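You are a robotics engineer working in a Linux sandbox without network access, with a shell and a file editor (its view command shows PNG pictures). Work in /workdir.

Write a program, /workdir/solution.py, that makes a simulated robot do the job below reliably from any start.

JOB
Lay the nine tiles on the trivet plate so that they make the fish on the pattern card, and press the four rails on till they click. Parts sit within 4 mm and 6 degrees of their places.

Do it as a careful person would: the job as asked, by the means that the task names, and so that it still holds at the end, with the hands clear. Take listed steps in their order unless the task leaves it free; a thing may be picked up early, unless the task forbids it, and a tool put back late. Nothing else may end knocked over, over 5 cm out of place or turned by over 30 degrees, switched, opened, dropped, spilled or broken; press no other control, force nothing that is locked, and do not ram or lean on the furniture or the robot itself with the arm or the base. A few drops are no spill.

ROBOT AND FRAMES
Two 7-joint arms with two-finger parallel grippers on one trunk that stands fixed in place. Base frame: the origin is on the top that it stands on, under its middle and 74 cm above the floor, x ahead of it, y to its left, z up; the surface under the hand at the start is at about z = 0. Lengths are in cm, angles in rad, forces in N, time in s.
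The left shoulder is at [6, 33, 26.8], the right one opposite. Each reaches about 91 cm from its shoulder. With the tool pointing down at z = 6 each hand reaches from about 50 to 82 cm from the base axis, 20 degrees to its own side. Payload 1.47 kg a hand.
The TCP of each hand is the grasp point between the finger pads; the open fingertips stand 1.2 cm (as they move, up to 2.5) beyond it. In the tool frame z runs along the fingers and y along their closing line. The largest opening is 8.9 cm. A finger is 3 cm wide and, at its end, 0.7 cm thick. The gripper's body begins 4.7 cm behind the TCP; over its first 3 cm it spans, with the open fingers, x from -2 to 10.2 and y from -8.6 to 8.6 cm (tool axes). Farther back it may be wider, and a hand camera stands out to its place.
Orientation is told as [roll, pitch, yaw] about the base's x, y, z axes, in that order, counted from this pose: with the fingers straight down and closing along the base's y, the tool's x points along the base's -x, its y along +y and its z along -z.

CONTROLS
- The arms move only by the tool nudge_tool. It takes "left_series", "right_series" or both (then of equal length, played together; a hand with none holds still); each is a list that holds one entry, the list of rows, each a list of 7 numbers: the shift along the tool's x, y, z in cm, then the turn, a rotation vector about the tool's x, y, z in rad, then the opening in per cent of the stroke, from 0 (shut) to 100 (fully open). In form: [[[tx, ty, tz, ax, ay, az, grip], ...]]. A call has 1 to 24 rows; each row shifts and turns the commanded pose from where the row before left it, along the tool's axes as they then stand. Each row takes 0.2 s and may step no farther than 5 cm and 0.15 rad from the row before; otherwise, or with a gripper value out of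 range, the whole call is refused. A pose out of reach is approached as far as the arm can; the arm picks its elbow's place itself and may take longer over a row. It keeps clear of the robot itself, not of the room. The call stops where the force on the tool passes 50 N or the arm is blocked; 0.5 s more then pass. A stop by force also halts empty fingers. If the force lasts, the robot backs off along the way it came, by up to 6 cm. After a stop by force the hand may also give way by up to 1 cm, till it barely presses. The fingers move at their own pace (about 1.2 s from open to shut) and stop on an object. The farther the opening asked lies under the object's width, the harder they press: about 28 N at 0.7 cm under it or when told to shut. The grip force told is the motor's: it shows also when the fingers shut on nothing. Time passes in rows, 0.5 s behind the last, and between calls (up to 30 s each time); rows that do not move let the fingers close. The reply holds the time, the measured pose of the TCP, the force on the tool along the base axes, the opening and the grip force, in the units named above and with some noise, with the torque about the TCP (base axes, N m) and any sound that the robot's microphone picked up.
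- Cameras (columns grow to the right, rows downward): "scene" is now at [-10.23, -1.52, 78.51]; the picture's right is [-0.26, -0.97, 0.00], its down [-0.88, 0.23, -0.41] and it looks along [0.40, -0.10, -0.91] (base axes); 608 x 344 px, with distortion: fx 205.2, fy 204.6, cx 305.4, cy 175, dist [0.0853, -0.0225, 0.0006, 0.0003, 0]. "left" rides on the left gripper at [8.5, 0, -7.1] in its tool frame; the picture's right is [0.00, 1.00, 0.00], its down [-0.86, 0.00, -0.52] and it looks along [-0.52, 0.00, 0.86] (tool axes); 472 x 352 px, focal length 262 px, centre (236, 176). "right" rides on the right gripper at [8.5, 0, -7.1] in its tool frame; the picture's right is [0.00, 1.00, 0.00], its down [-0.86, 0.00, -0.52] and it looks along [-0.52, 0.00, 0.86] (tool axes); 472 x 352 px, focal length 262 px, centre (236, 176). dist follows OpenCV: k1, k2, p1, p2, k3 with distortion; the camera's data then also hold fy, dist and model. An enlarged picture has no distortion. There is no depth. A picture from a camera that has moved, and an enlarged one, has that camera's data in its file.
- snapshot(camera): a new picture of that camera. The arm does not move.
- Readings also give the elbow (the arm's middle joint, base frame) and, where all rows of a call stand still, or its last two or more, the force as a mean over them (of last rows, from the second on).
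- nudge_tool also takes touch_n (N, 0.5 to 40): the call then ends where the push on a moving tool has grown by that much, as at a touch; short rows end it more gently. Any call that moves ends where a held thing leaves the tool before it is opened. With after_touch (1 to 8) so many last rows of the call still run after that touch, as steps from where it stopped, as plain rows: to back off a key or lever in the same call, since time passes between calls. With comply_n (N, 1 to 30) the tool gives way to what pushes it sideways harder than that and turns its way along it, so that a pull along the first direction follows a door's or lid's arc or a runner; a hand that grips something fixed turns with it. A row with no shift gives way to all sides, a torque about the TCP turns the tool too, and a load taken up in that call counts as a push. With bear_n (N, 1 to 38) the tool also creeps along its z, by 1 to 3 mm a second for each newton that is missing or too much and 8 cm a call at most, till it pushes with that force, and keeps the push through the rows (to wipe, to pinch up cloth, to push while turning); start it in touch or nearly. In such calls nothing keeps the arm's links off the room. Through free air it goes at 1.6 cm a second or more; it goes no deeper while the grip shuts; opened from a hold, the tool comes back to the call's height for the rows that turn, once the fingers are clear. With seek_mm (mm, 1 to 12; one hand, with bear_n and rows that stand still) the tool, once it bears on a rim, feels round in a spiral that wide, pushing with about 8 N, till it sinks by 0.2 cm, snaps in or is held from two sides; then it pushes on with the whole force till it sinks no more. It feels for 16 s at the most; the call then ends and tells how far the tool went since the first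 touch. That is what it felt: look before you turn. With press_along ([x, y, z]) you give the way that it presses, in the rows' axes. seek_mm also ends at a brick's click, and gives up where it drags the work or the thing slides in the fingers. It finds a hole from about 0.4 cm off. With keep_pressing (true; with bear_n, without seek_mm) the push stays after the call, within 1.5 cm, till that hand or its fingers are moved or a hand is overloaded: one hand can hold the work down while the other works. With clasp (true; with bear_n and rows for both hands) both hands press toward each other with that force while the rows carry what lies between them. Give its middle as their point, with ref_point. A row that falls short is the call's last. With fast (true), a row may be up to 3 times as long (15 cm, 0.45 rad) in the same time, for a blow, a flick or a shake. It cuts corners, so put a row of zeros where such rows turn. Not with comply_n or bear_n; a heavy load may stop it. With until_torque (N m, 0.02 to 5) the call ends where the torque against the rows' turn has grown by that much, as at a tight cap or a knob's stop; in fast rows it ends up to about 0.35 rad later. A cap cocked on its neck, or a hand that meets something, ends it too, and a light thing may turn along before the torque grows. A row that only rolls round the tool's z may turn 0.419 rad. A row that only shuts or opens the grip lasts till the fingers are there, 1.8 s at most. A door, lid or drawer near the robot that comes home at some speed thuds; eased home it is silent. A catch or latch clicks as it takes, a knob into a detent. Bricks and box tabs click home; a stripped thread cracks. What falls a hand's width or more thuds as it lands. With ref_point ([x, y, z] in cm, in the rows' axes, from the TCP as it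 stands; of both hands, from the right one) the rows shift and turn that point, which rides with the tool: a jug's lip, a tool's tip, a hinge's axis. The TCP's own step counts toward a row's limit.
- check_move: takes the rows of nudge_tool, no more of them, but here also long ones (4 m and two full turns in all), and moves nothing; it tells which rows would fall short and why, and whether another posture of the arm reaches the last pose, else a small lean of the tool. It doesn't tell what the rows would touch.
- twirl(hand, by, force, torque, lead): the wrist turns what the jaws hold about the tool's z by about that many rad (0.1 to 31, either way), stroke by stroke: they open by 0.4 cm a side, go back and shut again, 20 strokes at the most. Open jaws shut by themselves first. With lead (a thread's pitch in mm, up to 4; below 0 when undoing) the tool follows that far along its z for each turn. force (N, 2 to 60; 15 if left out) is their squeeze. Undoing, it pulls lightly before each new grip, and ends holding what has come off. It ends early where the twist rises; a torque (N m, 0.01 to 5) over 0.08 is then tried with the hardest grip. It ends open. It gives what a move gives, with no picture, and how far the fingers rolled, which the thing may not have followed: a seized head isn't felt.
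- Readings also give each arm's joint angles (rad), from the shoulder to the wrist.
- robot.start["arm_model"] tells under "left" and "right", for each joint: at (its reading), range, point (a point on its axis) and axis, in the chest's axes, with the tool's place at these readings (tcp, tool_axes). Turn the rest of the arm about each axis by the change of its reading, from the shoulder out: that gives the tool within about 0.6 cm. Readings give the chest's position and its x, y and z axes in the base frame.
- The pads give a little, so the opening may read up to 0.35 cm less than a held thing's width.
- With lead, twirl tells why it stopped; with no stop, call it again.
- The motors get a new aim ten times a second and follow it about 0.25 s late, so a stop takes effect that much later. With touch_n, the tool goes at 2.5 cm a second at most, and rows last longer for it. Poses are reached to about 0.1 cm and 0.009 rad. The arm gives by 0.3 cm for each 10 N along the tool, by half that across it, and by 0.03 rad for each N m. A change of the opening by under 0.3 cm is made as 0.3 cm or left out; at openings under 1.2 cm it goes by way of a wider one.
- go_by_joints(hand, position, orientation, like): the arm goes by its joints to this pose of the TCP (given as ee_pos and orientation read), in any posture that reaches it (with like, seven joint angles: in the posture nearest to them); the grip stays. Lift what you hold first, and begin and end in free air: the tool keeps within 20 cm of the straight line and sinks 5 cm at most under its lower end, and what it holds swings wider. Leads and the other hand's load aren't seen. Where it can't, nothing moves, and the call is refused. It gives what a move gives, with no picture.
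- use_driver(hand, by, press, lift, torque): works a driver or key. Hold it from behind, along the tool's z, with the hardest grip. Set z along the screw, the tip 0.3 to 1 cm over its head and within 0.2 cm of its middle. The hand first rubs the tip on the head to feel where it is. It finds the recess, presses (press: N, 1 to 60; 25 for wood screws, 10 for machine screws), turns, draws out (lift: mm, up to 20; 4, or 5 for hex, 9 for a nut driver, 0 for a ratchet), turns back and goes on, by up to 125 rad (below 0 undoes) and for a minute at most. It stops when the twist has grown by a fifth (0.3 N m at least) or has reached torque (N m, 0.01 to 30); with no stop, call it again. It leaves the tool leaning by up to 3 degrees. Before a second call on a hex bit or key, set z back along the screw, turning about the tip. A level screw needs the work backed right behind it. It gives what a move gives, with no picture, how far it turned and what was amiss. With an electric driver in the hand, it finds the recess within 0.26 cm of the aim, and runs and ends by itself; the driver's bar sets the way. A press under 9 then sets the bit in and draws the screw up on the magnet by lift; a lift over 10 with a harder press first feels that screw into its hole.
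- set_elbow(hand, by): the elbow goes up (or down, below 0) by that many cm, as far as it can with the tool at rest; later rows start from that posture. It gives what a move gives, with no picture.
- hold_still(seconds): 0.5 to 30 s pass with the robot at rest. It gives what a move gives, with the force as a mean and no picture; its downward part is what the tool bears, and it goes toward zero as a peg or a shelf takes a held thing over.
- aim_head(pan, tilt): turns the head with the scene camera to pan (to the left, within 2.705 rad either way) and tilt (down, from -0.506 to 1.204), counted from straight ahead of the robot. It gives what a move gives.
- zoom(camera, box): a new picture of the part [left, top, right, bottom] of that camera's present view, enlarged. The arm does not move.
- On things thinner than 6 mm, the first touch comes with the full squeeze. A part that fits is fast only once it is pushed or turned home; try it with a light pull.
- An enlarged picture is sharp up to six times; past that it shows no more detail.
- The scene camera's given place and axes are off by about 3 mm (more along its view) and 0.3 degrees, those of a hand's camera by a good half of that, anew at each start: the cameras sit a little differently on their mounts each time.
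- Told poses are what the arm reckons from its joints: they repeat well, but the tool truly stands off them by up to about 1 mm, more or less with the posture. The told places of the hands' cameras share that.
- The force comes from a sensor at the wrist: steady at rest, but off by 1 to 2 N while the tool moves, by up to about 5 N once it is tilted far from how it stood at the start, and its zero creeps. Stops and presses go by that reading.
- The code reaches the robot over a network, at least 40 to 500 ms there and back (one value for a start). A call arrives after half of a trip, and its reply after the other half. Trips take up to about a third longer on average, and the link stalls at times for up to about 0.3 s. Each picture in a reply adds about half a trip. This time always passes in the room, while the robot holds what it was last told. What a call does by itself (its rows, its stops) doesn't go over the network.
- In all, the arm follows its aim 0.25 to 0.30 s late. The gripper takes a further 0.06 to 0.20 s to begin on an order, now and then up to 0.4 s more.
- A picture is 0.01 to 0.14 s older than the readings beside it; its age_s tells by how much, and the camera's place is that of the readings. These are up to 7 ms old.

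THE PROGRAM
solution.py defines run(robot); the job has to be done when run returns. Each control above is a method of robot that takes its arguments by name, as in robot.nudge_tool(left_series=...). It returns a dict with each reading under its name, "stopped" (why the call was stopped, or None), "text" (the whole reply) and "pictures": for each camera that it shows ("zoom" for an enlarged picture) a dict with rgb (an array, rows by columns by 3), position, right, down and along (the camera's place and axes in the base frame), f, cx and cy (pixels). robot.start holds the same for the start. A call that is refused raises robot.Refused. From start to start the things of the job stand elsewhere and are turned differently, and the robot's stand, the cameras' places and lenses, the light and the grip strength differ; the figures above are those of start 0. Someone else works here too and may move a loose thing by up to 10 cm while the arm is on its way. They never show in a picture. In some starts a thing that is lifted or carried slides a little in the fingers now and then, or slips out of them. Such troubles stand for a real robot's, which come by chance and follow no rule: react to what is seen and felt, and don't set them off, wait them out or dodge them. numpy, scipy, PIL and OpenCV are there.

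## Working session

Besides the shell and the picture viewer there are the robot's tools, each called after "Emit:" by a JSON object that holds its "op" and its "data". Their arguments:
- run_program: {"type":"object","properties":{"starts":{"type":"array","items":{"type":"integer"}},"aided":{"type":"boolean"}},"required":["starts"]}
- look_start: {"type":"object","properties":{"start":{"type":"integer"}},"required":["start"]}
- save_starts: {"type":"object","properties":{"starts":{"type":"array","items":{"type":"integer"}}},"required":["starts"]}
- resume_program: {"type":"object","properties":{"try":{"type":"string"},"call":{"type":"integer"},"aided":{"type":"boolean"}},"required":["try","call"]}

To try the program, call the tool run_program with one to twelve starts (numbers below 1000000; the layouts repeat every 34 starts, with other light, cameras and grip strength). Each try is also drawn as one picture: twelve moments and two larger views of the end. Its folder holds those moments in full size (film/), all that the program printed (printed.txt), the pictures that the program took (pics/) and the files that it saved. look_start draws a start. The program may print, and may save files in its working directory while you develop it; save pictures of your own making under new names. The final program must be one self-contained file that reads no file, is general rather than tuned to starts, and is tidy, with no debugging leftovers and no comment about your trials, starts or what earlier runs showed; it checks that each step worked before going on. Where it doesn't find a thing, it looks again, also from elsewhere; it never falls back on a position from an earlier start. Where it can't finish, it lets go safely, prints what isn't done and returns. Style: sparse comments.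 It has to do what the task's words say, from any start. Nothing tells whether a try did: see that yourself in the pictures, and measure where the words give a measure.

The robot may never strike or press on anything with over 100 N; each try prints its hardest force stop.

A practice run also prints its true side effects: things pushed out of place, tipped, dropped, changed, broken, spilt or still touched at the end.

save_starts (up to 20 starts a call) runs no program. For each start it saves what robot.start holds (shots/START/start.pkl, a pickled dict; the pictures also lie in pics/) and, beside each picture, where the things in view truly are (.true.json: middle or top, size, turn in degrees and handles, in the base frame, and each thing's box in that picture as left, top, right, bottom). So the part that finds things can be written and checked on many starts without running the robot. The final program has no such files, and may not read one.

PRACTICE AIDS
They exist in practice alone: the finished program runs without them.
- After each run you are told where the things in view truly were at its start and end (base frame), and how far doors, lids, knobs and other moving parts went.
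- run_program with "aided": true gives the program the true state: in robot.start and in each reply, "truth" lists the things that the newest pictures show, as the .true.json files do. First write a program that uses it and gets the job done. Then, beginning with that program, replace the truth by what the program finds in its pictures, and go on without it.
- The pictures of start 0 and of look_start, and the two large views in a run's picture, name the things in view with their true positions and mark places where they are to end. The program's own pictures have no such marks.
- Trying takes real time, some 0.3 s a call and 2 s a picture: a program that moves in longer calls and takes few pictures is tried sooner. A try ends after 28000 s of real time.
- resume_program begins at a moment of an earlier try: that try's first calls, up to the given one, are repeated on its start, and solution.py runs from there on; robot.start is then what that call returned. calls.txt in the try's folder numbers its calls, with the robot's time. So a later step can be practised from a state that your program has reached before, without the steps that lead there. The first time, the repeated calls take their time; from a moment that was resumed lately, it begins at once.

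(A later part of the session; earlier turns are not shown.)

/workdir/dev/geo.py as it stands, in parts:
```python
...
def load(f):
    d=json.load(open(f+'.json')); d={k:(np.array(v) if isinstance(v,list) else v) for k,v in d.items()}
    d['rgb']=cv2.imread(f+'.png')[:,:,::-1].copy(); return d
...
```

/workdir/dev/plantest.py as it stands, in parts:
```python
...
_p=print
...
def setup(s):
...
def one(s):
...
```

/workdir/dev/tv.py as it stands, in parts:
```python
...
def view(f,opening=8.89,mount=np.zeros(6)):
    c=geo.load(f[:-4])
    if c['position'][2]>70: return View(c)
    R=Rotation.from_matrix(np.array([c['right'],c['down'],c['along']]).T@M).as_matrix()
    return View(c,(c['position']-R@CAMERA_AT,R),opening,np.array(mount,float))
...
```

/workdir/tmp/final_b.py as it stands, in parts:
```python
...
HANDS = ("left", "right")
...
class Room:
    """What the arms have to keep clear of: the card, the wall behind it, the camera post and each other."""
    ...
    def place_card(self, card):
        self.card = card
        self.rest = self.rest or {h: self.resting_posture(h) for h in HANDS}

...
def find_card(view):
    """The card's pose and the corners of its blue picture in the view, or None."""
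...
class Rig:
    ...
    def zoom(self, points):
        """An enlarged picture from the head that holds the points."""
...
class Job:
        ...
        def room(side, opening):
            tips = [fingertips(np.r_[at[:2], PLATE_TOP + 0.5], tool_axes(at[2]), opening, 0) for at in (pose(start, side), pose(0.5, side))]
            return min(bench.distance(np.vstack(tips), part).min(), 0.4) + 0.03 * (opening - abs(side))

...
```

View /workdir/tmp/m.png

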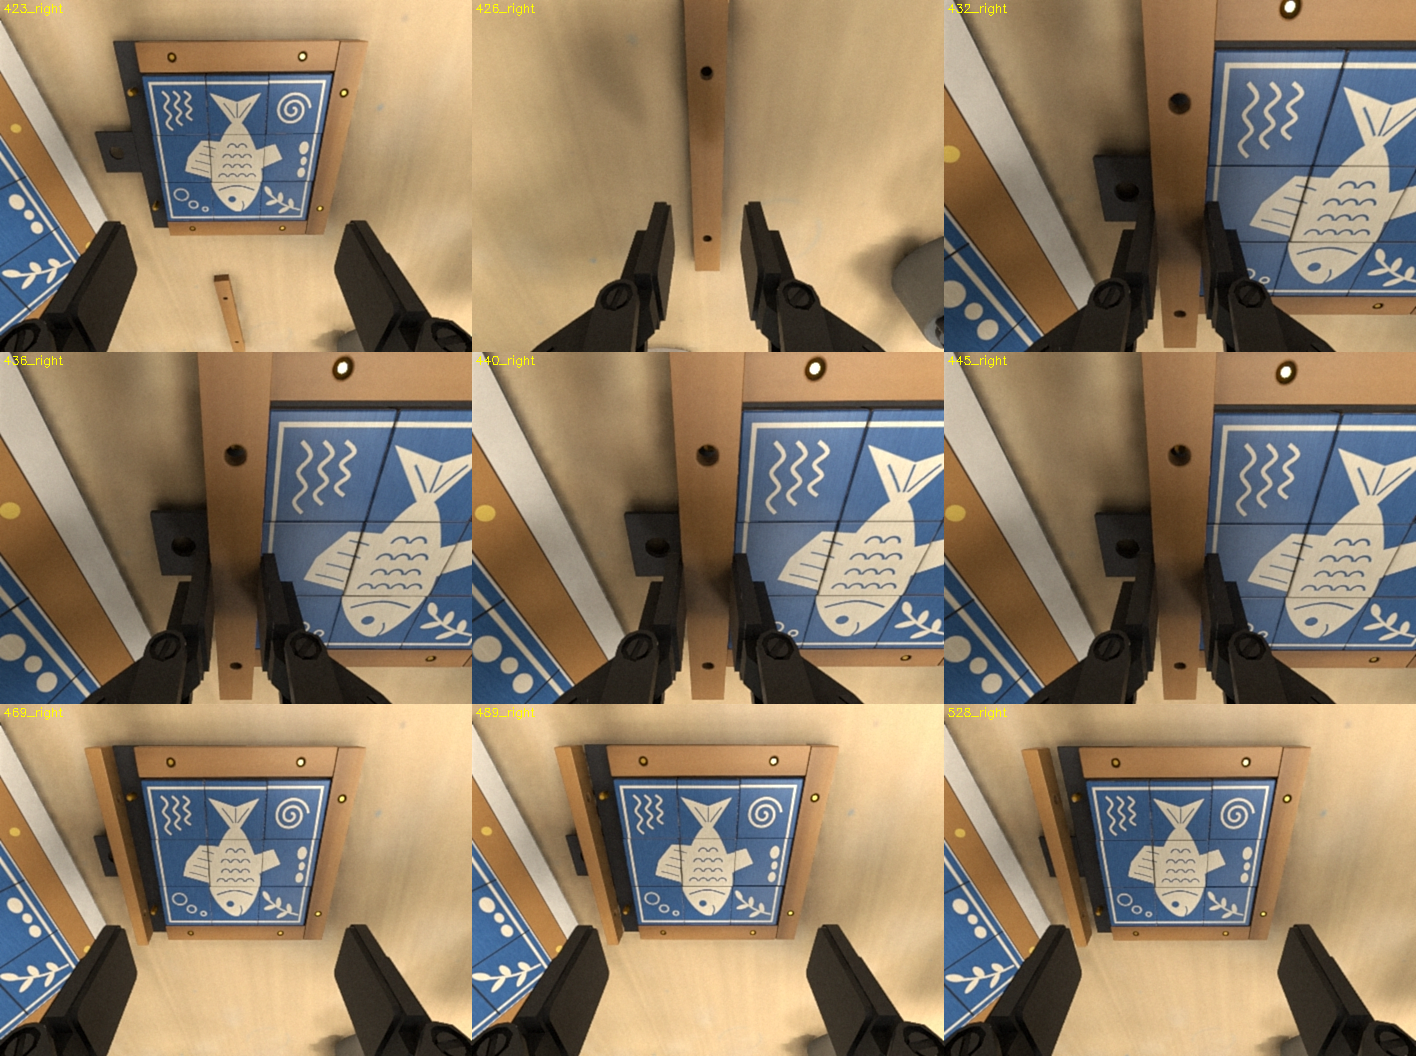

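```bash
cd /workdir && cat src/20_vision.py
```

```text
class View:
    """A picture with its camera; `mount` corrects a hand camera's place, in the tool's axes."""

    def __init__(self, picture, tool=None, opening=None, mount=None):
        self.rgb = np.asarray(picture["rgb"], np.float32)
        self.told = (np.array(picture["position"], float),
                     Rotation.from_matrix([picture["right"], picture["down"], picture["along"]]).as_matrix())
        self.position, self.axes = self.told
        self.f = picture["f"]
        self.centre = np.array([picture["cx"], picture["cy"]]) - 0.5
        self.tool = tool
        soft = cv2.GaussianBlur(self.rgb, (0, 0), 0.6) + 4
        self.blue = np.log(soft[..., 2] / soft[..., 0])
        self.red = soft[..., 0]
        self.light = soft.mean(2)
        self.cool = 1.55 * soft[..., 2] - soft[..., 0]
        self.open = np.ones(self.red.shape, np.float32)
        self.open[:2] = self.open[-2:] = self.open[:, :2] = self.open[:, -2:] = 0
        if tool is not None:
            self.remount(mount)
            self.hide_fingers(opening)

    def remount(self, mount):
        R = self.tool[1]
        self.position = self.told[0] + R @ mount[:3]
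        self.axes = self.told[1] @ Rotation.from_rotvec(-R @ mount[3:]).as_matrix()

    def hide(self, corners):
        outline = cv2.convexHull(np.clip(self.project(corners), -5000, 5000).astype(np.int32))
        cv2.fillConvexPoly(self.open, outline, 0)

    def hide_fingers(self, opening):
        p, R = self.tool
        tip, inner = tip_length(opening), opening / 2 - 0.15
        for s in (-1, 1):
            for x, y, z in (((-1.7, 1.7), (inner, inner + 1.0), (tip + 0.15, tip - 1.2)),
                            ((-1.7, 1.7), (inner, inner + 1.6), (tip - 0.9, tip - 4.0)),
                            ((-1.8, 1.8), (inner - 0.2, inner + 2.6), (tip - 3.3, -4.7))):
                self.hide(p + np.array(list(itertools.product(x, s * np.array(y), z))) @ R.T)

    def project(self, points):
        local = (points - self.position) @ self.axes.T
        return self.f * local[..., :2] / np.maximum(local[..., 2:], 1e-2) + self.centre

    def on_level(self, pixels, z):
        flat = (np.asarray(pixels, float) - self.centre) / self.f
        rays = np.concatenate([flat, np.ones_like(flat[..., :1])], -1) @ self.axes
        return self.position + rays * ((z - self.position[2]) / np.minimum(rays[..., 2], -1e-3))[..., None]

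    def sample(self, image, points):
        return pick_pixels(image, self.project(points))

    def sees(self, points):
        return self.sample(self.open, points) > 0.99

    def pixel_size(self, point):
        ray = point - self.position
        return abs(ray @ self.axes[2]) / self.f

    def plan_view(self, z, scale, centre, half):
        """Pixels that show a square of the level z from above, and the places they stand for."""
        steps = np.arange(-int(half * scale), int(half * scale) + 1) / scale
        places = np.stack(np.meshgrid(centre[0] + steps, centre[1] + steps), -1)
        return np.clip(self.project(at_height(places, z)), -99, 9999).astype(np.float32), places

    def footprint(self):
        """Middle and half size of a square of the table that holds what the picture shows."""
        h, w = self.red.shape
        corners = np.clip(self.on_level([(0, 0), (w, 0), (0, h), (w, h)], 0)[:, :2], TABLE_LOW, TABLE_HIGH)
        return (corners.min(0) + corners.max(0)) / 2, np.ptp(corners, axis=0).max() / 2


def at_height(places, z):
    places = np.asarray(places, float)
    return np.concatenate([places, np.broadcast_to(z, places.shape[:-1])[..., None]], -1)


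def placed(pose, points):
    """Points of a thing (x, y and height) in the base frame, for its planar pose."""
    return points @ turn3(pose[2]).T + [pose[0], pose[1], 0]


def flat_pose(centre, axes):
    return np.r_[centre[:2], np.arctan2(axes[1, 0], axes[0, 0])]


def displaced(centre, axes, free, x):
    """A frame moved along and turned about its own axes; `free` tells which of those six x holds."""
    full = np.zeros(6)
    full[free] = x
    return centre + axes @ full[:3], axes @ Rotation.from_rotvec(full[3:] / 2.5).as_matrix()


def pick_pixels(image, pixels):
    return ndimage.map_coordinates(image, [pixels[..., 1], pixels[..., 0]], order=1)


def remap(image, pixels):
    return cv2.remap(image, pixels, None, cv2.INTER_LINEAR)


def find_edges(view, image, points, normals, reach, least):
    """Where the image rises most steeply along each normal: pixels, their directions and which were found."""
    pixels = view.project(points)
    ways = view.project(points + 0.01 * normals) - pixels
    along = view.project(points + 0.01 * np.cross(normals, UP)) - pixels
    across = along[:, ::-1] * [1, -1] / (np.linalg.norm(along, axis=1, keepdims=True) + 1e-9)
    across *= np.sign((across * ways).sum(1, keepdims=True))
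    span = np.maximum(reach * np.abs((across * ways).sum(1)) / 0.01, 2.0)
    half = int(min(np.percentile(span, 90), 40) * 2) + 3
    steps = np.arange(-half, half + 1) / 2
    line = pixels[:, None] + steps[:, None] * across[:, None]
    side = across[:, None, ::-1] * [1, -1]
    profile = sum(pick_pixels(image, line + k * side) for k in (-1, 0, 1)) / 3
    slope = ndimage.gaussian_filter1d(profile, 1.6, axis=1, order=1, mode="nearest") * 2
    usable = ndimage.minimum_filter1d(pick_pixels(view.open, line), 9, axis=1) > 0.99
    peaks = (slope[:, 1:-1] >= slope[:, :-2]) & (slope[:, 1:-1] > slope[:, 2:])
    peaks &= usable[:, 1:-1] & (np.abs(steps[1:-1]) <= span[:, None])
    k = (slope[:, 1:-1] * peaks).argmax(1) + 1
    rows = np.arange(len(k))
    a, b, c = slope[rows, k - 1], slope[rows, k], slope[rows, k + 1]
    offset = steps[k] + 0.25 * (a - c) / np.minimum(a - 2 * b + c, -1e-9)
    return pixels + offset[:, None] * across, across, peaks[rows, k - 1] & (b > least)


def edge_misfit(view, points, found):
    pixels, across, good = found
    return ((view.project(points[good]) - pixels[good]) * across[good]).sum(1)


def box_outline(view, pose, half, heights, spacing):
    """Points and normals of an upright box's outline against what lies round it, in the box's own frame."""
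    eye = relative(pose, np.r_[view.position[:2], 0])
    points, normals = [], []
    for axis, sign in itertools.product((0, 1), (-1, 1)):
        run = half[1 - axis] - 0.3
        side = np.zeros((max(int(2 * run / spacing), 5), 3))
        side[:, axis], side[:, 1 - axis] = sign * half[axis], np.linspace(-run, run, len(side))
        side[:, 2] = heights[0] if sign * eye[axis] > half[axis] else heights[1]
        points.append(side)
        normals.append(np.tile(sign * np.eye(3)[axis], (len(side), 1)))
    return np.vstack(points), np.vstack(normals)


def card_point(card, x, up):
    """A point of the card's face, from its picture's middle, in the sizes of the real trivet."""
    slope = CARD_PICTURE[1] + CARD_SCALE * np.asarray(up, float)
    local = np.stack(np.broadcast_arrays(CARD_PICTURE[0] + CARD_SCALE * np.asarray(x, float),
                                         CARD_FOOT + slope * np.sin(CARD_LEAN), slope * np.cos(CARD_LEAN)), -1)
    return placed(card, local)


def find_card(view):
    """The card's pose and the corners of its blue picture in the view, or None."""
    level = max(0.35, 0.5 * np.percentile(view.blue, 99.5))
    gap = 2 * int(view.f / 250) + 3
    mask = cv2.morphologyEx((view.blue > level).astype(np.uint8), cv2.MORPH_CLOSE, np.ones((gap, gap), np.uint8))
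    model = card_point(np.zeros(3), *(1.5 * PITCH * SQUARE).T)
    best = None
    for contour in cv2.findContours(mask, cv2.RETR_EXTERNAL, cv2.CHAIN_APPROX_SIMPLE)[0]:
        hull = cv2.convexHull(contour)
        if cv2.contourArea(hull) < (10 * view.f / 100) ** 2 or len(hull) < 4:
            continue
        quad = cv2.approxPolyN(hull.astype(np.float32), 4).reshape(4, 2)
        for order, k in itertools.product((1, -1), range(4)):
            corners = np.roll(quad[::order], k, 0)
            seen = view.on_level(corners, model[:, 2])[:, :2]
            a, b = (model[:, :2] - model[:, :2].mean(0)) @ [1, 1j], (seen - seen.mean(0)) @ [1, 1j]
            yaw = np.angle(b @ a.conj())
            if np.abs(a * np.exp(1j * yaw) - b).max() > 5:
                continue
            fit = least_squares(lambda x: (view.project(placed(x, model)) - corners).ravel(),
                                np.r_[seen.mean(0) - turn2(yaw) @ model[:, :2].mean(0), yaw])
            error = np.abs(fit.fun).max() * view.pixel_size(np.r_[seen.mean(0), 12])
            if error < 2.5 and (best is None or error < best[0]):
                best = error, fit.x, corners
    return best and best[1:]


def read_pattern(view, corners):
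    """The card's picture seen square on: 0 for the glaze, 1 for the scratched lines. None if it isn't whole."""
    def mapped(H, places):
        return cv2.perspectiveTransform(places.reshape(1, -1, 2), H).reshape(places.shape)

    H = cv2.getPerspectiveTransform(np.float32(1.5 * PITCH * SQUARE), np.float32(corners))
    run = np.linspace(-6.5, 6.5, 40)
    for reach in (0.4, 0.25, 0.25):
        steps = np.linspace(-reach, reach, 41)
        lines = []
        for k in range(4):
            side = np.stack(np.broadcast_arrays(run[:, None], -BORDER + steps), -1) @ turn2(k * np.pi / 2).T
            profile = pick_pixels(view.red, mapped(H, side))
            weight = np.maximum(profile - (profile.min(1) + profile.max(1))[:, None] / 2, 0) + 1e-6
            ridge = (side * weight[..., None]).sum(1) / weight.sum(1)[:, None]
            dx, dy, x, y = cv2.fitLine(np.float32(ridge), cv2.DIST_L1, 0, 1e-3, 1e-3).ravel()
            if np.percentile(np.abs((ridge - [x, y]) @ [-dy, dx]), 85) > 0.08 and reach < 0.3:
                return None
            lines.append(np.cross([x, y, 1], [x + dx, y + dy, 1]))
        meets = np.array([np.cross(lines[k - 1], lines[k]) for k in range(4)], float)
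        H = cv2.getPerspectiveTransform(np.float32(BORDER * SQUARE), np.float32(mapped(H, meets[:, :2] / meets[:, 2:])))
    steps = np.arange(-PATTERN_HALF, PATTERN_HALF + 1) / PATTERN_SCALE
    pixels = mapped(H, np.stack(np.meshgrid(steps, steps), -1)).astype(np.float32)
    red = cv2.remap(view.rgb[..., 0], pixels, None, cv2.INTER_CUBIC)
    low, high = np.percentile(red, [25, 90])
    return np.clip((red - low) / (high - low), -0.1, 1.2)


class TileFinder:
    """Finds and tells the tiles by the nine fields of the card's picture."""
    SCALE, ANGLES = 5, np.radians(np.arange(0, 360, 10))

    def __init__(self, pattern):
        steps = np.arange(-2.36 * PATTERN_SCALE, 2.36 * PATTERN_SCALE + 1) / PATTERN_SCALE
        self.inner = np.stack(np.meshgrid(steps, steps), -1)
        self.faces = [pick_pixels(pattern, (self.inner + PITCH * cell) * PATTERN_SCALE + PATTERN_HALF) for cell in CELLS]
        self.radius = int(3.4 * self.SCALE)
        steps = np.arange(-self.radius, self.radius + 1) / self.SCALE
        window = np.stack(np.meshgrid(steps, steps), -1).reshape(-1, 2)
        local = np.array([window @ turn2(a) for a in self.ANGLES])
        self.masks = (np.abs(local).max(-1) < 2.3).astype(np.float32)
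        shapes = np.array([pick_pixels(self.blurred(k, 0.17), (local + 2.36) * PATTERN_SCALE) for k in range(9)])
        shapes = (shapes - ((shapes * self.masks).sum(-1) / self.masks.sum(-1))[..., None]) * self.masks
        self.shapes = (shapes / np.linalg.norm(shapes, axis=-1, keepdims=True)).astype(np.float32)

    def blurred(self, tile, sigma):
        return ndimage.gaussian_filter(self.faces[tile], sigma * PATTERN_SCALE, mode="nearest")

    def guesses(self, view, place, z, reach, tiles):
        """The best coarse pose near a place for each of the tiles, best first."""
        pixels, places = view.plan_view(z, self.SCALE, place, reach + self.radius / self.SCALE)
        blur = np.sqrt(max((0.17 / view.pixel_size(np.r_[place, z])) ** 2 - 1, 0.1))
        tone = remap(cv2.GaussianBlur(100 * np.exp(-np.maximum(view.blue, -0.3)), (0, 0), blur), pixels)
        size = 2 * self.radius + 1
        patches = np.lib.stride_tricks.sliding_window_view(tone, (size, size)).reshape(-1, size * size)
        spread = patches ** 2 @ self.masks.T - (patches @ self.masks.T) ** 2 / self.masks.sum(1)
        spread = np.sqrt(np.maximum(spread, 0) + 25 * self.masks.sum(1))
        middles = places[self.radius:-self.radius, self.radius:-self.radius].reshape(-1, 2)
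        found = []
        for tile in tiles:
            scores = patches @ self.shapes[tile].T / spread
            for _ in range(1 if len(tiles) > 1 else 4):
                i, a = np.unravel_index(scores.argmax(), scores.shape)
                found.append((scores[i, a], tile, np.r_[middles[i], wrap(self.ANGLES[a])]))
                scores[np.linalg.norm(middles - middles[i], axis=1) < 1.5] = 0
        return sorted(found, key=lambda g: -g[0])

    def fit(self, view, tile, centre, axes, free, blurs=(0.2, 0.0)):
        """Fits a tile's face, moving the `free` ones of x, y, z and the turns about them. Gives centre, axes, match."""
        pixel = view.pixel_size(centre)
        flat = FACE_SCALE * self.inner[::2, ::2].reshape(-1, 2)
        match = 0.0
        for blur in blurs:
            sigma = max(blur, 0.06, pixel)
            face = self.blurred(tile, np.sqrt(sigma ** 2 - 0.05 ** 2))[::2, ::2].ravel()
            image = cv2.GaussianBlur(view.red, (0, 0), np.sqrt(max((sigma / pixel) ** 2 - 1, 0.05)))
            keep = view.sees(centre + flat @ axes[:, :2].T) & (np.abs(flat).max(1) < 2.5 - min(2 * sigma, 0.3))
            if keep.mean() < 0.4:
                return centre, axes, 0.0
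            shading = np.c_[np.ones(len(flat)), flat, flat ** 2, flat.prod(1)]
            basis = np.linalg.qr(np.c_[shading, face[:, None] * shading[:, :3]][keep])[0]

            def seen(x):
                c, R = displaced(centre, axes, free, x)
                return view.sample(image, c + flat[keep] @ R[:, :2].T)

            def unshaded(values):
                return values - basis[:, :6] @ (basis[:, :6].T @ values)

            def misfit(x):
                detail = unshaded(seen(x))
                return (detail - basis @ (basis.T @ detail)) / (detail.std() + 0.01)

            x = descend(misfit, np.zeros(len(free)), 0.01, 0.3)
            a, b = unshaded(np.log(seen(x) + 20)), unshaded(np.log(face[keep] + 0.45))
            match = a @ b / (np.sqrt((a @ a) * (b @ b)) + 1e-6) if a.std() > 0.02 else 0.0
            centre, axes = displaced(centre, axes, free, x)
        return centre, axes, match

    def near(self, view, place, reach):
        """The tile that lies near a place, as (tile, centre, axes, match), or None."""
        fits = [(tile, *self.fit(view, tile, np.r_[pose[:2], THICKNESS], turn3(pose[2]), LEVEL))
                for score, tile, pose in self.guesses(view, place, THICKNESS, reach, range(9))[:3] if score > 0.5]
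        if fits and max(f[3] for f in fits) < 0.93:
            raised = [(tile, *self.fit(view, tile, centre, axes, ANYHOW, (0.3, 0.15, 0.0)))
                      for tile, centre, axes, match in fits if match > 0.3]
            fits += [f for f in raised if 0.9 < f[1][2] < 4.5 and f[2][2, 2] > 0.8 and f[3] > 0.9]
        return max((f for f in fits if f[3] > 0.9), key=lambda f: f[3], default=None)

    def search(self, view, tile, place, reach, hints=()):
        """One tile, also where it leans or lies on others, as (centre, axes, match), or None."""
        guesses = [(score, np.r_[pose[:2], top], turn3(pose[2])) for top in (THICKNESS, LAID_TOP, 3.1, 4.3)
                   for score, _, pose in self.guesses(view, place, top, reach, [tile]) if score > 0.35]
        best = None, None, 0.89
        for centre, axes in [*hints, *(guess[1:] for guess in sorted(guesses, key=lambda guess: -guess[0])[:8])]:
            fit = self.fit(view, tile, centre, axes, ANYHOW, (0.3, 0.15, 0.0))
            if 0.4 < fit[0][2] < 5.5 and fit[1][2, 2] > 0.7 and fit[2] > best[2]:
                best = fit
            if best[2] > 0.93:
                break
        return None if best[0] is None else best

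    def all(self, view):
        pixels, places = view.plan_view(THICKNESS, 4, *view.footprint())
        mask = ((remap(view.blue, pixels) > 0.3) & (remap(view.open, pixels) > 0.99)).astype(np.uint8)
        labels, _ = ndimage.label(cv2.morphologyEx(mask, cv2.MORPH_CLOSE, np.ones((5, 5), np.uint8)))
        found = []
        for k, box in enumerate(ndimage.find_objects(labels), 1):
            spots = places[box][labels[box] == k]
            if len(spots) < 5 or np.ptp(spots, axis=0).max() > 15:
                continue
            for _ in range(3):
                for _, centre, axes, _ in found:
                    middle = view.on_level(view.project(centre), THICKNESS)[:2]
                    spots = spots[np.abs((spots - middle) @ axes[:2, :2]).max(1) > 3.2]
                if len(spots) < 5:
                    break
                hit = self.near(view, spots.mean(0), 3.4)
                if hit is None or any(hit[0] == f[0] for f in found):
                    break
                found.append(hit)
        return found


def descend(misfit, x, probe, stride, rounds=12):
    """Gauss-Newton with a bounded step."""
    for _ in range(rounds):
        r = misfit(x)
        J = np.array([(misfit(x + d) - misfit(x - d)) / (2 * probe) for d in probe * np.eye(len(x))]).T
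        step = np.linalg.lstsq(J.T @ J + 1e-6 * np.eye(len(x)), -J.T @ r, rcond=None)[0]
        x = x + step * min(1, stride / (np.abs(step).max() + 1e-12))
        if np.abs(step).max() < 0.001:
            break
    return x


def hole_rims(kind):
    """Points round a rail's two holes, in its own frame with the top at zero, and their normals."""
    normals = at_height(unit(np.linspace(0, 2 * np.pi, 16, endpoint=False)).T, 0)
    points = [HOLE_RADIUS * normals + [s * RAIL_HOLES[kind], 0, 0] for s in (-1, 1)]
    return np.vstack(points), np.vstack([normals, normals])


def fit_rail(view, kind, centre, axes, free, reach=0.5):
    """Fits a rail's top by its outline and holes, as TileFinder.fit does a tile's. Gives centre, axes, match."""
    rims, rim_normals = hole_rims(kind)
    for span in (reach, 0.2, 0.12):
        outline, normals = box_outline(view, flat_pose(centre, axes), (RAIL_HALF[kind], RAIL_WIDTH / 2), (-THICKNESS, 0), 0.5)
        sides = find_edges(view, view.cool, centre + outline @ axes.T, normals @ axes.T, span, 2.5)
        holes = find_edges(view, view.red, centre + rims @ axes.T, rim_normals @ axes.T, min(span, 0.3), 4)
        if holes[2].sum() < 8:
            return centre, axes, 0.0

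        def misfit(x):
            c, R = displaced(centre, axes, free, x)
            return np.r_[0.3 * edge_misfit(view, c + outline @ R.T, sides), edge_misfit(view, c + rims @ R.T, holes), x]

        x = least_squares(misfit, np.zeros(len(free)), loss="cauchy", f_scale=0.5).x
        centre, axes = displaced(centre, axes, free, x)
    close = np.abs(edge_misfit(view, centre + rims @ axes.T, holes)) < max(0.8, 0.06 / view.pixel_size(centre))
    return centre, axes, close.sum() / len(rims)


def find_rails(view, top=THICKNESS):
    """Rails at about a height, as (kind, centre, axes), told by their two holes in a strip of darker wood."""
    scale = 7
    pixels, places = view.plan_view(top, scale, *view.footprint())
    blur = max(0.08 / view.pixel_size(np.r_[view.footprint()[0], top]), 0.3)
    light = np.log(remap(cv2.GaussianBlur(view.light, (0, 0), blur), pixels) + 1)
    xx, xy, yy = (ndimage.gaussian_filter(light, 0.25 * scale, order=o) for o in ((0, 2), (1, 1), (2, 0)))
    pits = (0.25 * scale) ** 2 * (xx + yy - np.hypot(xx - yy, 2 * xy)) / 2
    brown = cv2.blur(remap(view.blue, pixels), (9, 9)) < -0.3
    peaks = (pits > 0.08) & (pits == ndimage.maximum_filter(pits, 9)) & brown & (remap(view.open, pixels) > 0.99)
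    spots = places[peaks][np.argsort(-pits[peaks])][:40]
    found, used = [], set()
    for j, i in ((j, i) for j in range(len(spots)) for i in range(j)):
        along = spots[j] - spots[i]
        kind = int(np.linalg.norm(along) / 2 > np.mean(RAIL_HOLES))
        if abs(np.linalg.norm(along) / 2 - RAIL_HOLES[kind]) > 0.3 or used & {i, j}:
            continue
        pose = np.r_[spots[i] + along / 2, np.arctan2(along[1], along[0])]
        run = np.linspace(-1, 1, 25) * (RAIL_HALF[kind] - 0.5)
        strips = placed(pose, np.stack(np.broadcast_arrays(run, np.array([[0.55], [-0.55], [2.1], [-2.1]]), top), -1))
        seen, blue = view.sees(strips), view.sample(view.blue, strips)
        if seen.all(0).sum() < 10:
            continue
        blue = blue[:, seen.all(0)]
        wood = np.median(blue[:2])
        even = wood < -0.35 and np.percentile(np.abs(blue[:2] - wood), 85) < 0.2
        if even and np.percentile(blue[2:].max(0), 20) > wood + 0.12 and np.median(blue[2:].min(0)) > wood - 0.08:
            centre, axes, match = fit_rail(view, kind, np.r_[pose[:2], top], turn3(pose[2]), LEVEL)
            if match > 0.4:
                found.append((kind, centre, axes))
                used |= {i, j}
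    return found


def fit_rail_on_edge(view, kind, centre, axes, free):
    """As fit_rail, for a rail that stands on a narrow side and so shows no holes from above."""
    for span in (0.7, 0.3, 0.2):
        outline, normals = box_outline(view, flat_pose(centre, axes), (RAIL_HALF[kind], THICKNESS / 2), (-RAIL_WIDTH, 0), 0.5)
        sides = find_edges(view, view.cool, centre + outline @ axes.T, normals @ axes.T, span, 2.0)

        def misfit(x):
            c, R = displaced(centre, axes, free, x)
            return np.r_[edge_misfit(view, c + outline @ R.T, sides), x]

        x = least_squares(misfit, np.zeros(len(free)), loss="cauchy", f_scale=1.0).x
        centre, axes = displaced(centre, axes, free, x)
    close = normals[sides[2]][np.abs(edge_misfit(view, centre + outline @ axes.T, sides)) < 1.5]
    ends = (close[:, 0] > 0).any() + (close[:, 0] < 0).any()
    return centre, axes, min((close[:, 1] > 0).sum(), (close[:, 1] < 0).sum()) / (normals[:, 1] > 0).sum() * (ends > 0)


def find_rails_on_edge(view, kind):
    """Rails of a kind that stand on a narrow side, as (centre, axes)."""
    scale = 5
    pixels, places = view.plan_view(1.5, scale, *view.footprint())
    blue, seen = remap(view.blue, pixels), remap(view.open, pixels) > 0.99
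    wood = seen & (blue < -0.2)
    if wood.sum() < 200:
        return []
    found = []
    for darker in (0.16, 0.26):
        mask = np.uint8(seen & (blue < np.median(blue[wood]) - darker))
        labels, _ = ndimage.label(cv2.morphologyEx(mask, cv2.MORPH_OPEN, np.ones((3, 3), np.uint8)))
        for k, box in enumerate(ndimage.find_objects(labels), 1):
            middle, size, angle = cv2.minAreaRect(np.float32(places[box][labels[box] == k]))
            if abs(max(size) - 2 * RAIL_HALF[kind] - 0.8) > 2 or min(size) > 4:
                continue
            pixel, axes = view.project(np.r_[middle, 1.5]), turn3(np.radians(angle) + np.pi / 2 * (size[1] > size[0]))
            fits = [fit_rail_on_edge(view, kind, view.on_level(pixel, under + 1.5) + 0.6 * UP, axes, RAISED)
                    for under in (0, LAID_TOP)]
            centre, axes, match = max(fits, key=lambda f: f[2])
            if match > 0.75 and 1.6 < centre[2] < 4.7 and all(np.linalg.norm(centre - f[0]) > 1 for f in found):
                found.append((centre, axes))
    return found


def plate_edges(view, pose, reach):
    points, normals = box_outline(view, pose, (PLATE_HALF, PLATE_HALF), (0, PLATE_TOP), 0.3)
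    keep = (np.abs(points[:, 0]) > 2.9) | (points[:, 1] < 0)
    points, normals = points[keep], normals[keep]
    world, ways = placed(pose, points), normals @ turn3(pose[2]).T
    found = find_edges(view, np.sqrt(view.red), world, ways, reach, 0.4)
    inside, outside = (pick_pixels(view.blue, found[0] + k * found[1]) for k in (-4, 4))
    steep = ((world - view.position) * ways).sum(1) < 1.7 * view.position[2]
    return points, normals, (*found[:2], found[2] & steep & (outside < inside - 0.12) & (inside > -0.35))


def fit_plate(view, pose, reach=0.6):
    """Fits the plate's outline. Gives the pose and how many points bear it out along its x and y."""
    start = pose
    for span in (reach, min(reach, 0.4), 0.15):
        points, normals, found = plate_edges(view, pose, span)
        if found[2].sum() < 12:
            return start, np.zeros(2)
        weight = np.where(points[found[2], 2] > 0, 1, 0.5)

        def misfit(x):
            return np.r_[weight * edge_misfit(view, placed(x, points), found), 0.3 * (x - start) * [1, 1, 10]]

        pose = least_squares(misfit, pose, loss="cauchy", f_scale=0.7 + 3 * span, x_scale=[1, 1, 0.1]).x
    close = np.abs(edge_misfit(view, placed(pose, points), found)) < 1.0
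    return pose, np.abs(normals[found[2]][close, :2]).sum(0)


def count_pins(view, pose):
    pins = placed(pose, at_height(PINS, 1.5))
    return (view.sees(pins) & (view.sample(ndimage.minimum_filter(view.blue, 7), pins) < -1.15)).sum()


def register(view, pose, marks, pixels, edge_weight, slack):
    """The plate's pose by its edges and by marks on it; corrects the camera's height and tilt to suit."""
    centre, axes = np.r_[pose[:2], LAID_TOP], turn3(pose[2])
    points, _, found = plate_edges(view, pose, 0.25)
    weight = edge_weight * np.where(points[found[2], 2] > 0, 1, 0.4)

    def misfit(x):
        c, R = displaced(centre, axes, ANYHOW, x)
        errors = np.r_[edge_misfit(view, c + (points - LAID_TOP * UP) @ R.T, found),
                       (view.project(c + (marks - LAID_TOP * UP) @ R.T) - pixels).ravel()]
        softened = np.sign(errors) * np.sqrt(np.log1p((errors / 0.8) ** 2))
        return np.r_[softened * np.r_[weight, np.ones(pixels.size)], x / [slack, slack, 0.12, 0.012, 0.012, 0.3 * slack]]

    c, R = displaced(centre, axes, ANYHOW, least_squares(misfit, np.zeros(6), x_scale=0.01).x)
    pose = flat_pose(c, R)
    back = turn3(pose[2]) @ R.T
    view.position, view.axes = np.r_[c[:2], LAID_TOP] + back @ (view.position - c), view.axes @ back.T
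    return pose


def fit_mount(views, poses):
    """How a hand's camera sits on its mount, from its views of the plate. Gives that and the plate's pose."""
    spread = np.r_[0.2, 0.2, 0.25, [0.004] * 3]
    edges = [plate_edges(view, pose, 0.3) for view, pose in zip(views, poses)]

    def misfit(x):
        errors = [x[:6] / spread, x[9:] / 0.04]
        for view, (points, _, found), slack in zip(views, edges, x[9:].reshape(-1, 3)):
            view.remount(x[:6])
            pixels = edge_misfit(view, placed(x[6:9], points) + slack, found)
            errors.append(0.5 * np.tanh(pixels) * np.where(points[found[2], 2] > 0, 1, 0.4))
        return np.concatenate(errors)

    x = least_squares(misfit, np.r_[np.zeros(6), poses[-1], np.zeros(3 * len(views))], x_scale="jac").x
    return x[:6], x[6:9]


def find_plate(view):
    """The plate as (pose, whether its tab was made out), or None."""
    scale = 2
    pixels, places = view.plan_view(PLATE_TOP, scale, *view.footprint())
    seen = remap(view.open, pixels) > 0.99
    blue, light = remap(view.blue, pixels), remap(view.light, pixels)
    wood = seen & (blue < -0.2) & (blue > -0.85)
    if wood.sum() < 200:
        return None
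    bright, tone = np.median(light[wood]), np.median(blue[wood])
    wood = seen & (np.abs(blue - tone) < 0.15) & (light > 0.55 * bright)
    dark = seen & (blue > tone + 0.2) & (blue < tone + 0.75) & (light < 0.62 * bright)
    cover = (dark | (seen & (blue > 0.5))).astype(np.float32) - wood
    steps = np.arange(-17 * scale, 17 * scale + 1) / scale
    window = np.stack(np.meshgrid(steps, steps), -1)
    best = (0,)
    for yaw in np.radians(np.arange(0, 90, 4)):
        extent = np.abs(window @ turn2(yaw)).max(-1)
        inside, ring = (extent < PLATE_HALF) & (extent > 6.5), (extent > PLATE_HALF + 0.3) & (extent < PLATE_HALF + 2)
        within = cv2.filter2D(cover, -1, np.float32(inside / inside.sum()), borderType=cv2.BORDER_CONSTANT)
        around = cv2.filter2D(np.float32(wood) - dark, -1, np.float32(ring / ring.sum()), borderType=cv2.BORDER_CONSTANT)
        score = np.maximum(within, 0) * np.maximum(around, 0)
        best = max(best, (score.max(), yaw, tuple(places.reshape(-1, 2)[score.argmax()])))
    if best[0] < 0.2:
        return None
    pose, support = fit_plate(view, np.r_[best[2], best[1]], 1.2)
    if support.min() < 12:
        return None
    tab = np.array([(x, PLATE_HALF + y, PLATE_TOP) for x in (-1.5, -1.2, 1.2, 1.5) for y in (1.3, 2.0, 2.7)])
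    evidence = []
    for k in range(4):
        spots = (placed(pose + [0, 0, k * np.pi / 2], tab)[:, :2] - places[0, 0]) * scale
        evidence.append(pick_pixels(np.float32(dark) - wood, spots).mean())
    order = np.argsort(evidence)[::-1]
    pose[2] = wrap(pose[2] + order[0] * np.pi / 2)
    return pose, evidence[order[1]] < -0.3 and evidence[order[0]] > evidence[order[1]] + 0.5 or (
        evidence[order[0]] > 0.7 and evidence[order[1]] < 0.2)
```

View /workdir/runs/034_start112/film.png

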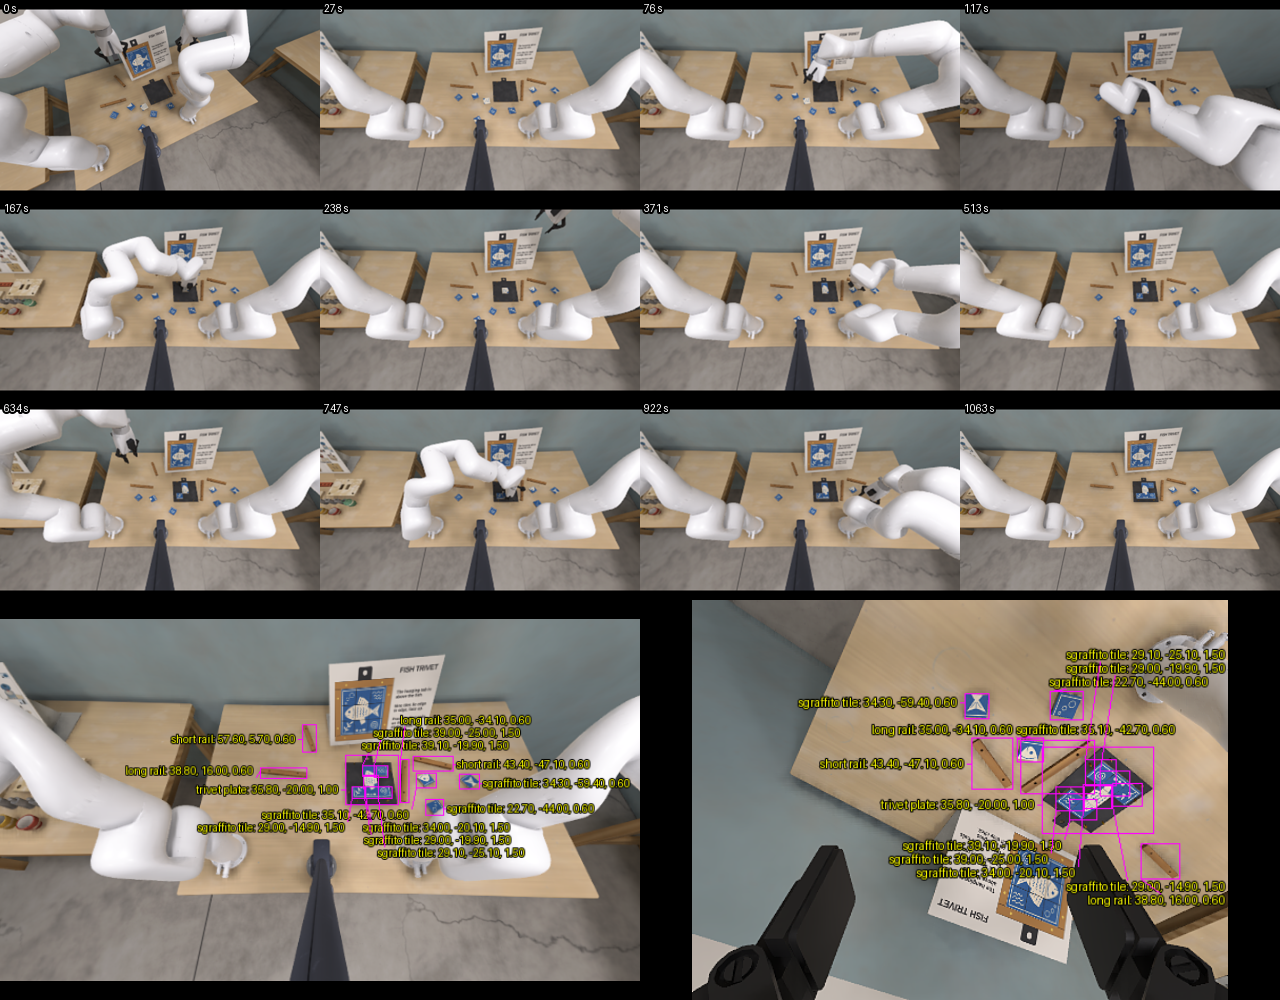

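Emit:
{"op": "save_starts", "data": {"starts": [111,112]}}

```text
shots/111: start.pkl, pics/000_scene.true.json, pics/000_right.true.json, pics/000_left.true.json
shots/112: start.pkl, pics/000_scene.true.json, pics/000_right.true.json, pics/000_left.true.json
```

```bash
cd /workdir && cat dev/plantest.py dev/lay.py dev/build.sh dev/log.py dev/sub.py dev/sum.sh; ls shots | tr '\n' ' '
```

```text
import os
os.environ['OMP_NUM_THREADS']=os.environ['OPENBLAS_NUM_THREADS']='1'
exec(open('dev/tv.py').read())
import pickle,multiprocessing as mp
_p=print
def print(*a): pass
class Fake:
    Refused=KeyError
    def __init__(s,st): s.start=st
def setup(s):
    st=pickle.load(open(f'shots/{s}/start.pkl','rb'))
    job=Job(Fake(st));b=job.bench;th=lay.things(s)
    b.room.place_card(lay.pose([t for t in th if t['name']=='pattern card'][0]))
    pl=lay.pose([t for t in th if 'plate' in t['name']][0]);b.plate=pl;b.plate_known=True
    b.table += list(placed(b.room.card, np.array([(k * CARD_HALF, CARD_FOOT, 0) for k in (-1, 1)]))[:, :2])
    i=0
    for t in th:
        if 'tile' in t['name'] or 'rail' in t['name']:
            p=lay.pose(t)
            if 'tile' in t['name']: b.enter(Part(np.r_[p[:2],1.2],turn3(p[2]),tile=i));i+=1
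            else: b.enter(Part(np.r_[p[:2],1.2],turn3(p[2]),rail=int('long' in t['name'])))
    return job
def one(s):
    job=setup(s);b=job.bench;o=f'{s} n={len(b.parts)}';t0=time.time()
    seq=[(b.tile(i),None) for i in TILE_ORDER if b.tile(i)]+[(None,x) for x in SEATS]
    for part,x in seq:
        if part is None:
            goal=compose(b.plate,x[1])[:2];spare=[r for r in b.loose() if r.rail==x[0]]
            if not spare: continue
            part=min(spare,key=lambda r:np.linalg.norm(r.centre[:2]-goal));seats=[x[1],x[1]+[0,0,np.pi]]
        else: seats=[cell_of(part)]
        goals=[compose(b.plate,k) for k in seats]
        for k in range(3):
            plan=job.choose_plan(part,goals)
            if plan is None or plan.margin<0.7:
                way=job.way_out(part);dr=way is not None and b.planner.drag(part,way)
                o+=f' | DRAG {part.name}{part.centre[:2].round()} {way} {dr and (round(float(dr.margin),1),dr.grip.axes[:,2])}'
                if dr: part.centre=part.centre+np.r_[way,0];continue
            if plan is None: o+=f' | NONE {part.name}{part.centre[:2].round()}';break
            direct=any(g is plan.goal for g in goals)
            if not direct or plan.margin<1.5 or plan.cost>6: o+=f" | {'D' if direct else 'S'} {part.name.replace('tile ','T').replace('a ','')}{part.centre[:2].round().astype(int)} m{plan.margin:.1f} c{plan.cost:.0f}"
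            if direct: break
            part.lay(plan.goal,1.2)
        part.lay(goals[0],LAID_TOP);part.seat=seats[0]
    return o+f' ({time.time()-t0:.0f}s)'
if __name__=='__main__':
    with mp.Pool(os.cpu_count()) as p:
        for o in p.imap(one,list(map(int,sys.argv[1:])) or range(34)): _p(o,flush=True)
import json,glob,os,pickle,numpy as np
def things(s):
    f=glob.glob(f'/workdir/runs/00[78]_start{s}/truth.json')
    if f: return json.load(open(sorted(f)[-1]))
    th={}
    for c in ['scene','left','right']:
        for t in json.load(open(f'/workdir/shots/{s}/pics/000_{c}.true.json'))['things']:
            th[(t['name'],tuple(t['centre']))]=t
    return list(th.values())
def pose(t):
    a=np.radians(t['yaw']);c=np.array(t['centre'][:2])
    if t['name']=='trivet plate': c=c-1.8*np.array([-np.sin(a),np.cos(a)])
    if t['name']=='short rail': a+=np.pi/2
    return np.r_[c,a]
#!/bin/bash
cd /workdir
if [ "$1" = final ]; then cat src/*.py | grep -v '# DEV$' > solution.py; else cat src/*.py dev/log.py "$@" > solution.py; fi
python -m pyflakes solution.py 2>/dev/null; python -c "import ast;ast.parse(open('/workdir/solution.py').read())"; wc -l solution.py


_print = print


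def print(*a):
    with open("dev.log", "a") as f:
        _print(*a, file=f)
    if not str(a[0]).startswith("DEV"):
        _print(*a)


_run = run


def run(robot):
    import traceback
    try:
        _run(robot)
    except Exception as e:
        print("DEV", traceback.format_exc())
        _print("CRASH", repr(e))
def sub(f,a,b):
    f='/workdir/src/'+f+'.py'; s=open(f).read(); assert s.count(a)==1,(f,s.count(a),a); open(f,'w').write(s.replace(a,b))
def between(f,a,b,new):
    f='/workdir/src/'+f+'.py'; s=open(f).read(); assert s.count(a)==1,(f,a); i=s.index(a); j=s.index(b,i+1) if b else len(s); open(f,'w').write(s[:i]+new+s[j:])
#!/bin/bash
# condensed log: only unusual events
for d in "$@"; do echo "== $d"; grep -E "REST|ASTRAY|SETBACK|DRAG|STAGING|PUSH|REFUSED|CRASH|Error|carry stopped|found|TIME|Stopped|lacks" $d/dev.log | sed 's/DEV //; s/  */ /g' | cut -c1-${W:-130} | uniq -c | sed 's/^ *1 //' ; done
0 1 10 11 111 112 12 13 14 15 16 17 18 19 2 20 21 22 23 24 25 26 27 28 29 3 30 31 32 33 4 5 6 7 8 9 
```

```bash
cd /workdir && cat dev/tv.py; dev/build.sh; cat > tmp/t112.py <<'E'
import sys
src=open('dev/plantest.py').read().split("if __name__")[0]
exec(src)
for s in (10,112):
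    job=setup(s);b=job.bench
    _p(s,len(b.parts),b.room.card,b.plate,{h:b.room.rest[h].round(2) for h in HANDS},[a.base for a in b.room.arms.values()])
    _p([ (p.name,p.centre.round(0)) for p in b.parts])
    _p(one(s))
E
python tmp/t112.py
```

```text
import sys,glob,time,json
sys.path.insert(0,'dev');import geo,mont,lay
exec(''.join(open(f).read() for f in sorted(glob.glob('src/*.py'))))
np.set_printoptions(precision=2,suppress=True,linewidth=150)
M=np.array([[0,1,0],[-.856,0,-.517],[-.517,0,.856]])
def view(f,opening=8.89,mount=np.zeros(6)):
    c=geo.load(f[:-4])
    if c['position'][2]>70: return View(c)
    R=Rotation.from_matrix(np.array([c['right'],c['down'],c['along']]).T@M).as_matrix()
    return View(c,(c['position']-R@CAMERA_AT,R),opening,np.array(mount,float))
def finder_of(d):
    for f in sorted(glob.glob(d+'/pics/*zoom.png'))[1:]:
        v=view(f);r=find_card(v);pat=r and read_pattern(v,r[1])
        if pat is not None: return TileFinder(pat),pat
2136 solution.py
10 13 [ 64.5  -24.1   -1.48] [ 34.   -20.    -1.57] {'left': array([ 1.6 , -0.2 , -2.6 ,  0.7 ,  0.  ,  2.24,  1.5 ]), 'right': array([ 1.6 , -0.2 , -2.6 ,  0.7 ,  0.  ,  2.24,  1.5 ])} [array([ 6.01, 32.99]), array([  6.01, -33.01])]
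[('tile 1', array([ 23., -44.,   1.])), ('tile 2', array([29.,  4.,  1.])), ('tile 3', array([28., 18.,  1.])), ('tile 4', array([ 35., -43.,   1.])), ('tile 5', array([25., -5.,  1.])), ('tile 6', array([ 34., -59.,   1.])), ('tile 7', array([ 17., -24.,   1.])), ('tile 8', array([10.,  2.,  1.])), ('tile 9', array([17., -9.,  1.])), ('a long rail', array([39., 16.,  1.])), ('a short rail', array([58.,  6.,  1.])), ('a long rail', array([ 35., -34.,   1.])), ('a short rail', array([ 43., -47.,   1.]))]
10 n=13 | S T8[10  2] m1.1 c7 | S T1[ 23 -44] m8.2 c2 (17s)
112 12 [ 64.5  -24.1   -1.48] [ 34.   -20.    -1.57] {'left': array([ 1.6 , -0.2 , -2.6 ,  0.7 ,  0.  ,  2.24,  1.5 ]), 'right': array([ 1.6 , -0.2 , -2.6 ,  0.7 ,  0.  ,  2.24,  1.5 ])} [array([ 6.  , 33.02]), array([  6.  , -32.98])]
[('tile 1', array([29.,  4.,  1.])), ('tile 2', array([28., 18.,  1.])), ('tile 3', array([ 35., -43.,   1.])), ('tile 4', array([25., -5.,  1.])), ('tile 5', array([ 34., -59.,   1.])), ('tile 6', array([ 17., -24.,   1.])), ('tile 7', array([10.,  2.,  1.])), ('tile 8', array([17., -9.,  1.])), ('a long rail', array([39., 16.,  1.])), ('a short rail', array([58.,  6.,  1.])), ('a long rail', array([ 35., -34.,   1.])), ('a short rail', array([ 43., -47.,   1.]))]
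112 n=12 | S T7[10  2] m1.1 c7 (15s)
```

```bash
cd /workdir && ls runs/034_start112/pics | grep png | head -30 | tr '\n' ' '; head -30 runs/034_start112/calls.txt | tr '\n' ';'; cat > tmp/t112.py <<'E'
import sys
src=open('dev/plantest.py').read().split("if __name__")[0]
exec(src)
d='runs/034_start112'
cards=[]
for f in sorted(glob.glob(d+'/pics/*zoom.png'))[:3]:
    v=view(f);r=find_card(v);_p(f,r and r[0]);cards.append(r and r[0])
st=pickle.load(open('shots/112/start.pkl','rb'))
for c in cards:
    if c is None: continue
    R=Room(st);R.place_card(c);_p(R.rest)
E
python tmp/t112.py
```

```text
000_left.png 000_right.png 000_scene.png 003_scene.png 004_zoom.png 011_scene.png 012_zoom.png 014_scene.png 015_zoom.png 016_zoom.png 017_zoom.png 018_zoom.png 019_zoom.png 021_zoom.png 022_zoom.png 024_zoom.png 025_zoom.png 030_right.png 033_right.png 037_right.png 039_right.png 042_right.png 045_right.png 047_right.png 051_right.png 055_right.png 059_right.png 062_right.png 066_right.png 070_right.png 1 2.8 s nudge_tool;2 4.3 s aim_head;3 4.6 s snapshot;4 5.1 s zoom;5 10.0 s go_by_joints;6 13.2 s go_by_joints;7 16.4 s go_by_joints;8 17.9 s aim_head;9 18.2 s snapshot;10 18.6 s zoom;11 20.4 s aim_head;12 20.7 s snapshot;13 21.1 s zoom;14 22.3 s zoom;15 23.7 s zoom;16 24.4 s zoom;17 26.7 s zoom;18 29.8 s zoom;19 31.8 s zoom;20 32.3 s zoom;21 32.7 s zoom;22 34.7 s go_by_joints;23 37.2 s go_by_joints;24 40.4 s go_by_joints;25 40.7 s snapshot;26 43.4 s go_by_joints;27 43.7 s snapshot;28 47.3 s go_by_joints;29 49.6 s go_by_joints;30 49.9 s snapshot;runs/034_start112/pics/004_zoom.png [ 64.62 -23.89  -1.47]
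runs/034_start112/pics/012_zoom.png [ 64.47 -24.04  -1.48]
runs/034_start112/pics/015_zoom.png None
{'left': array([ 1.6 , -0.2 , -2.6 ,  0.7 ,  0.  ,  2.24,  1.5 ]), 'right': array([ 1.6 , -0.2 , -2.6 ,  0.7 ,  0.  ,  2.24,  1.5 ])}
{'left': array([ 1.6 , -0.2 , -2.6 ,  0.7 ,  0.  ,  2.24,  1.5 ]), 'right': array([ 1.6 , -0.2 , -2.6 ,  0.7 ,  0.  ,  2.24,  1.5 ])}
```

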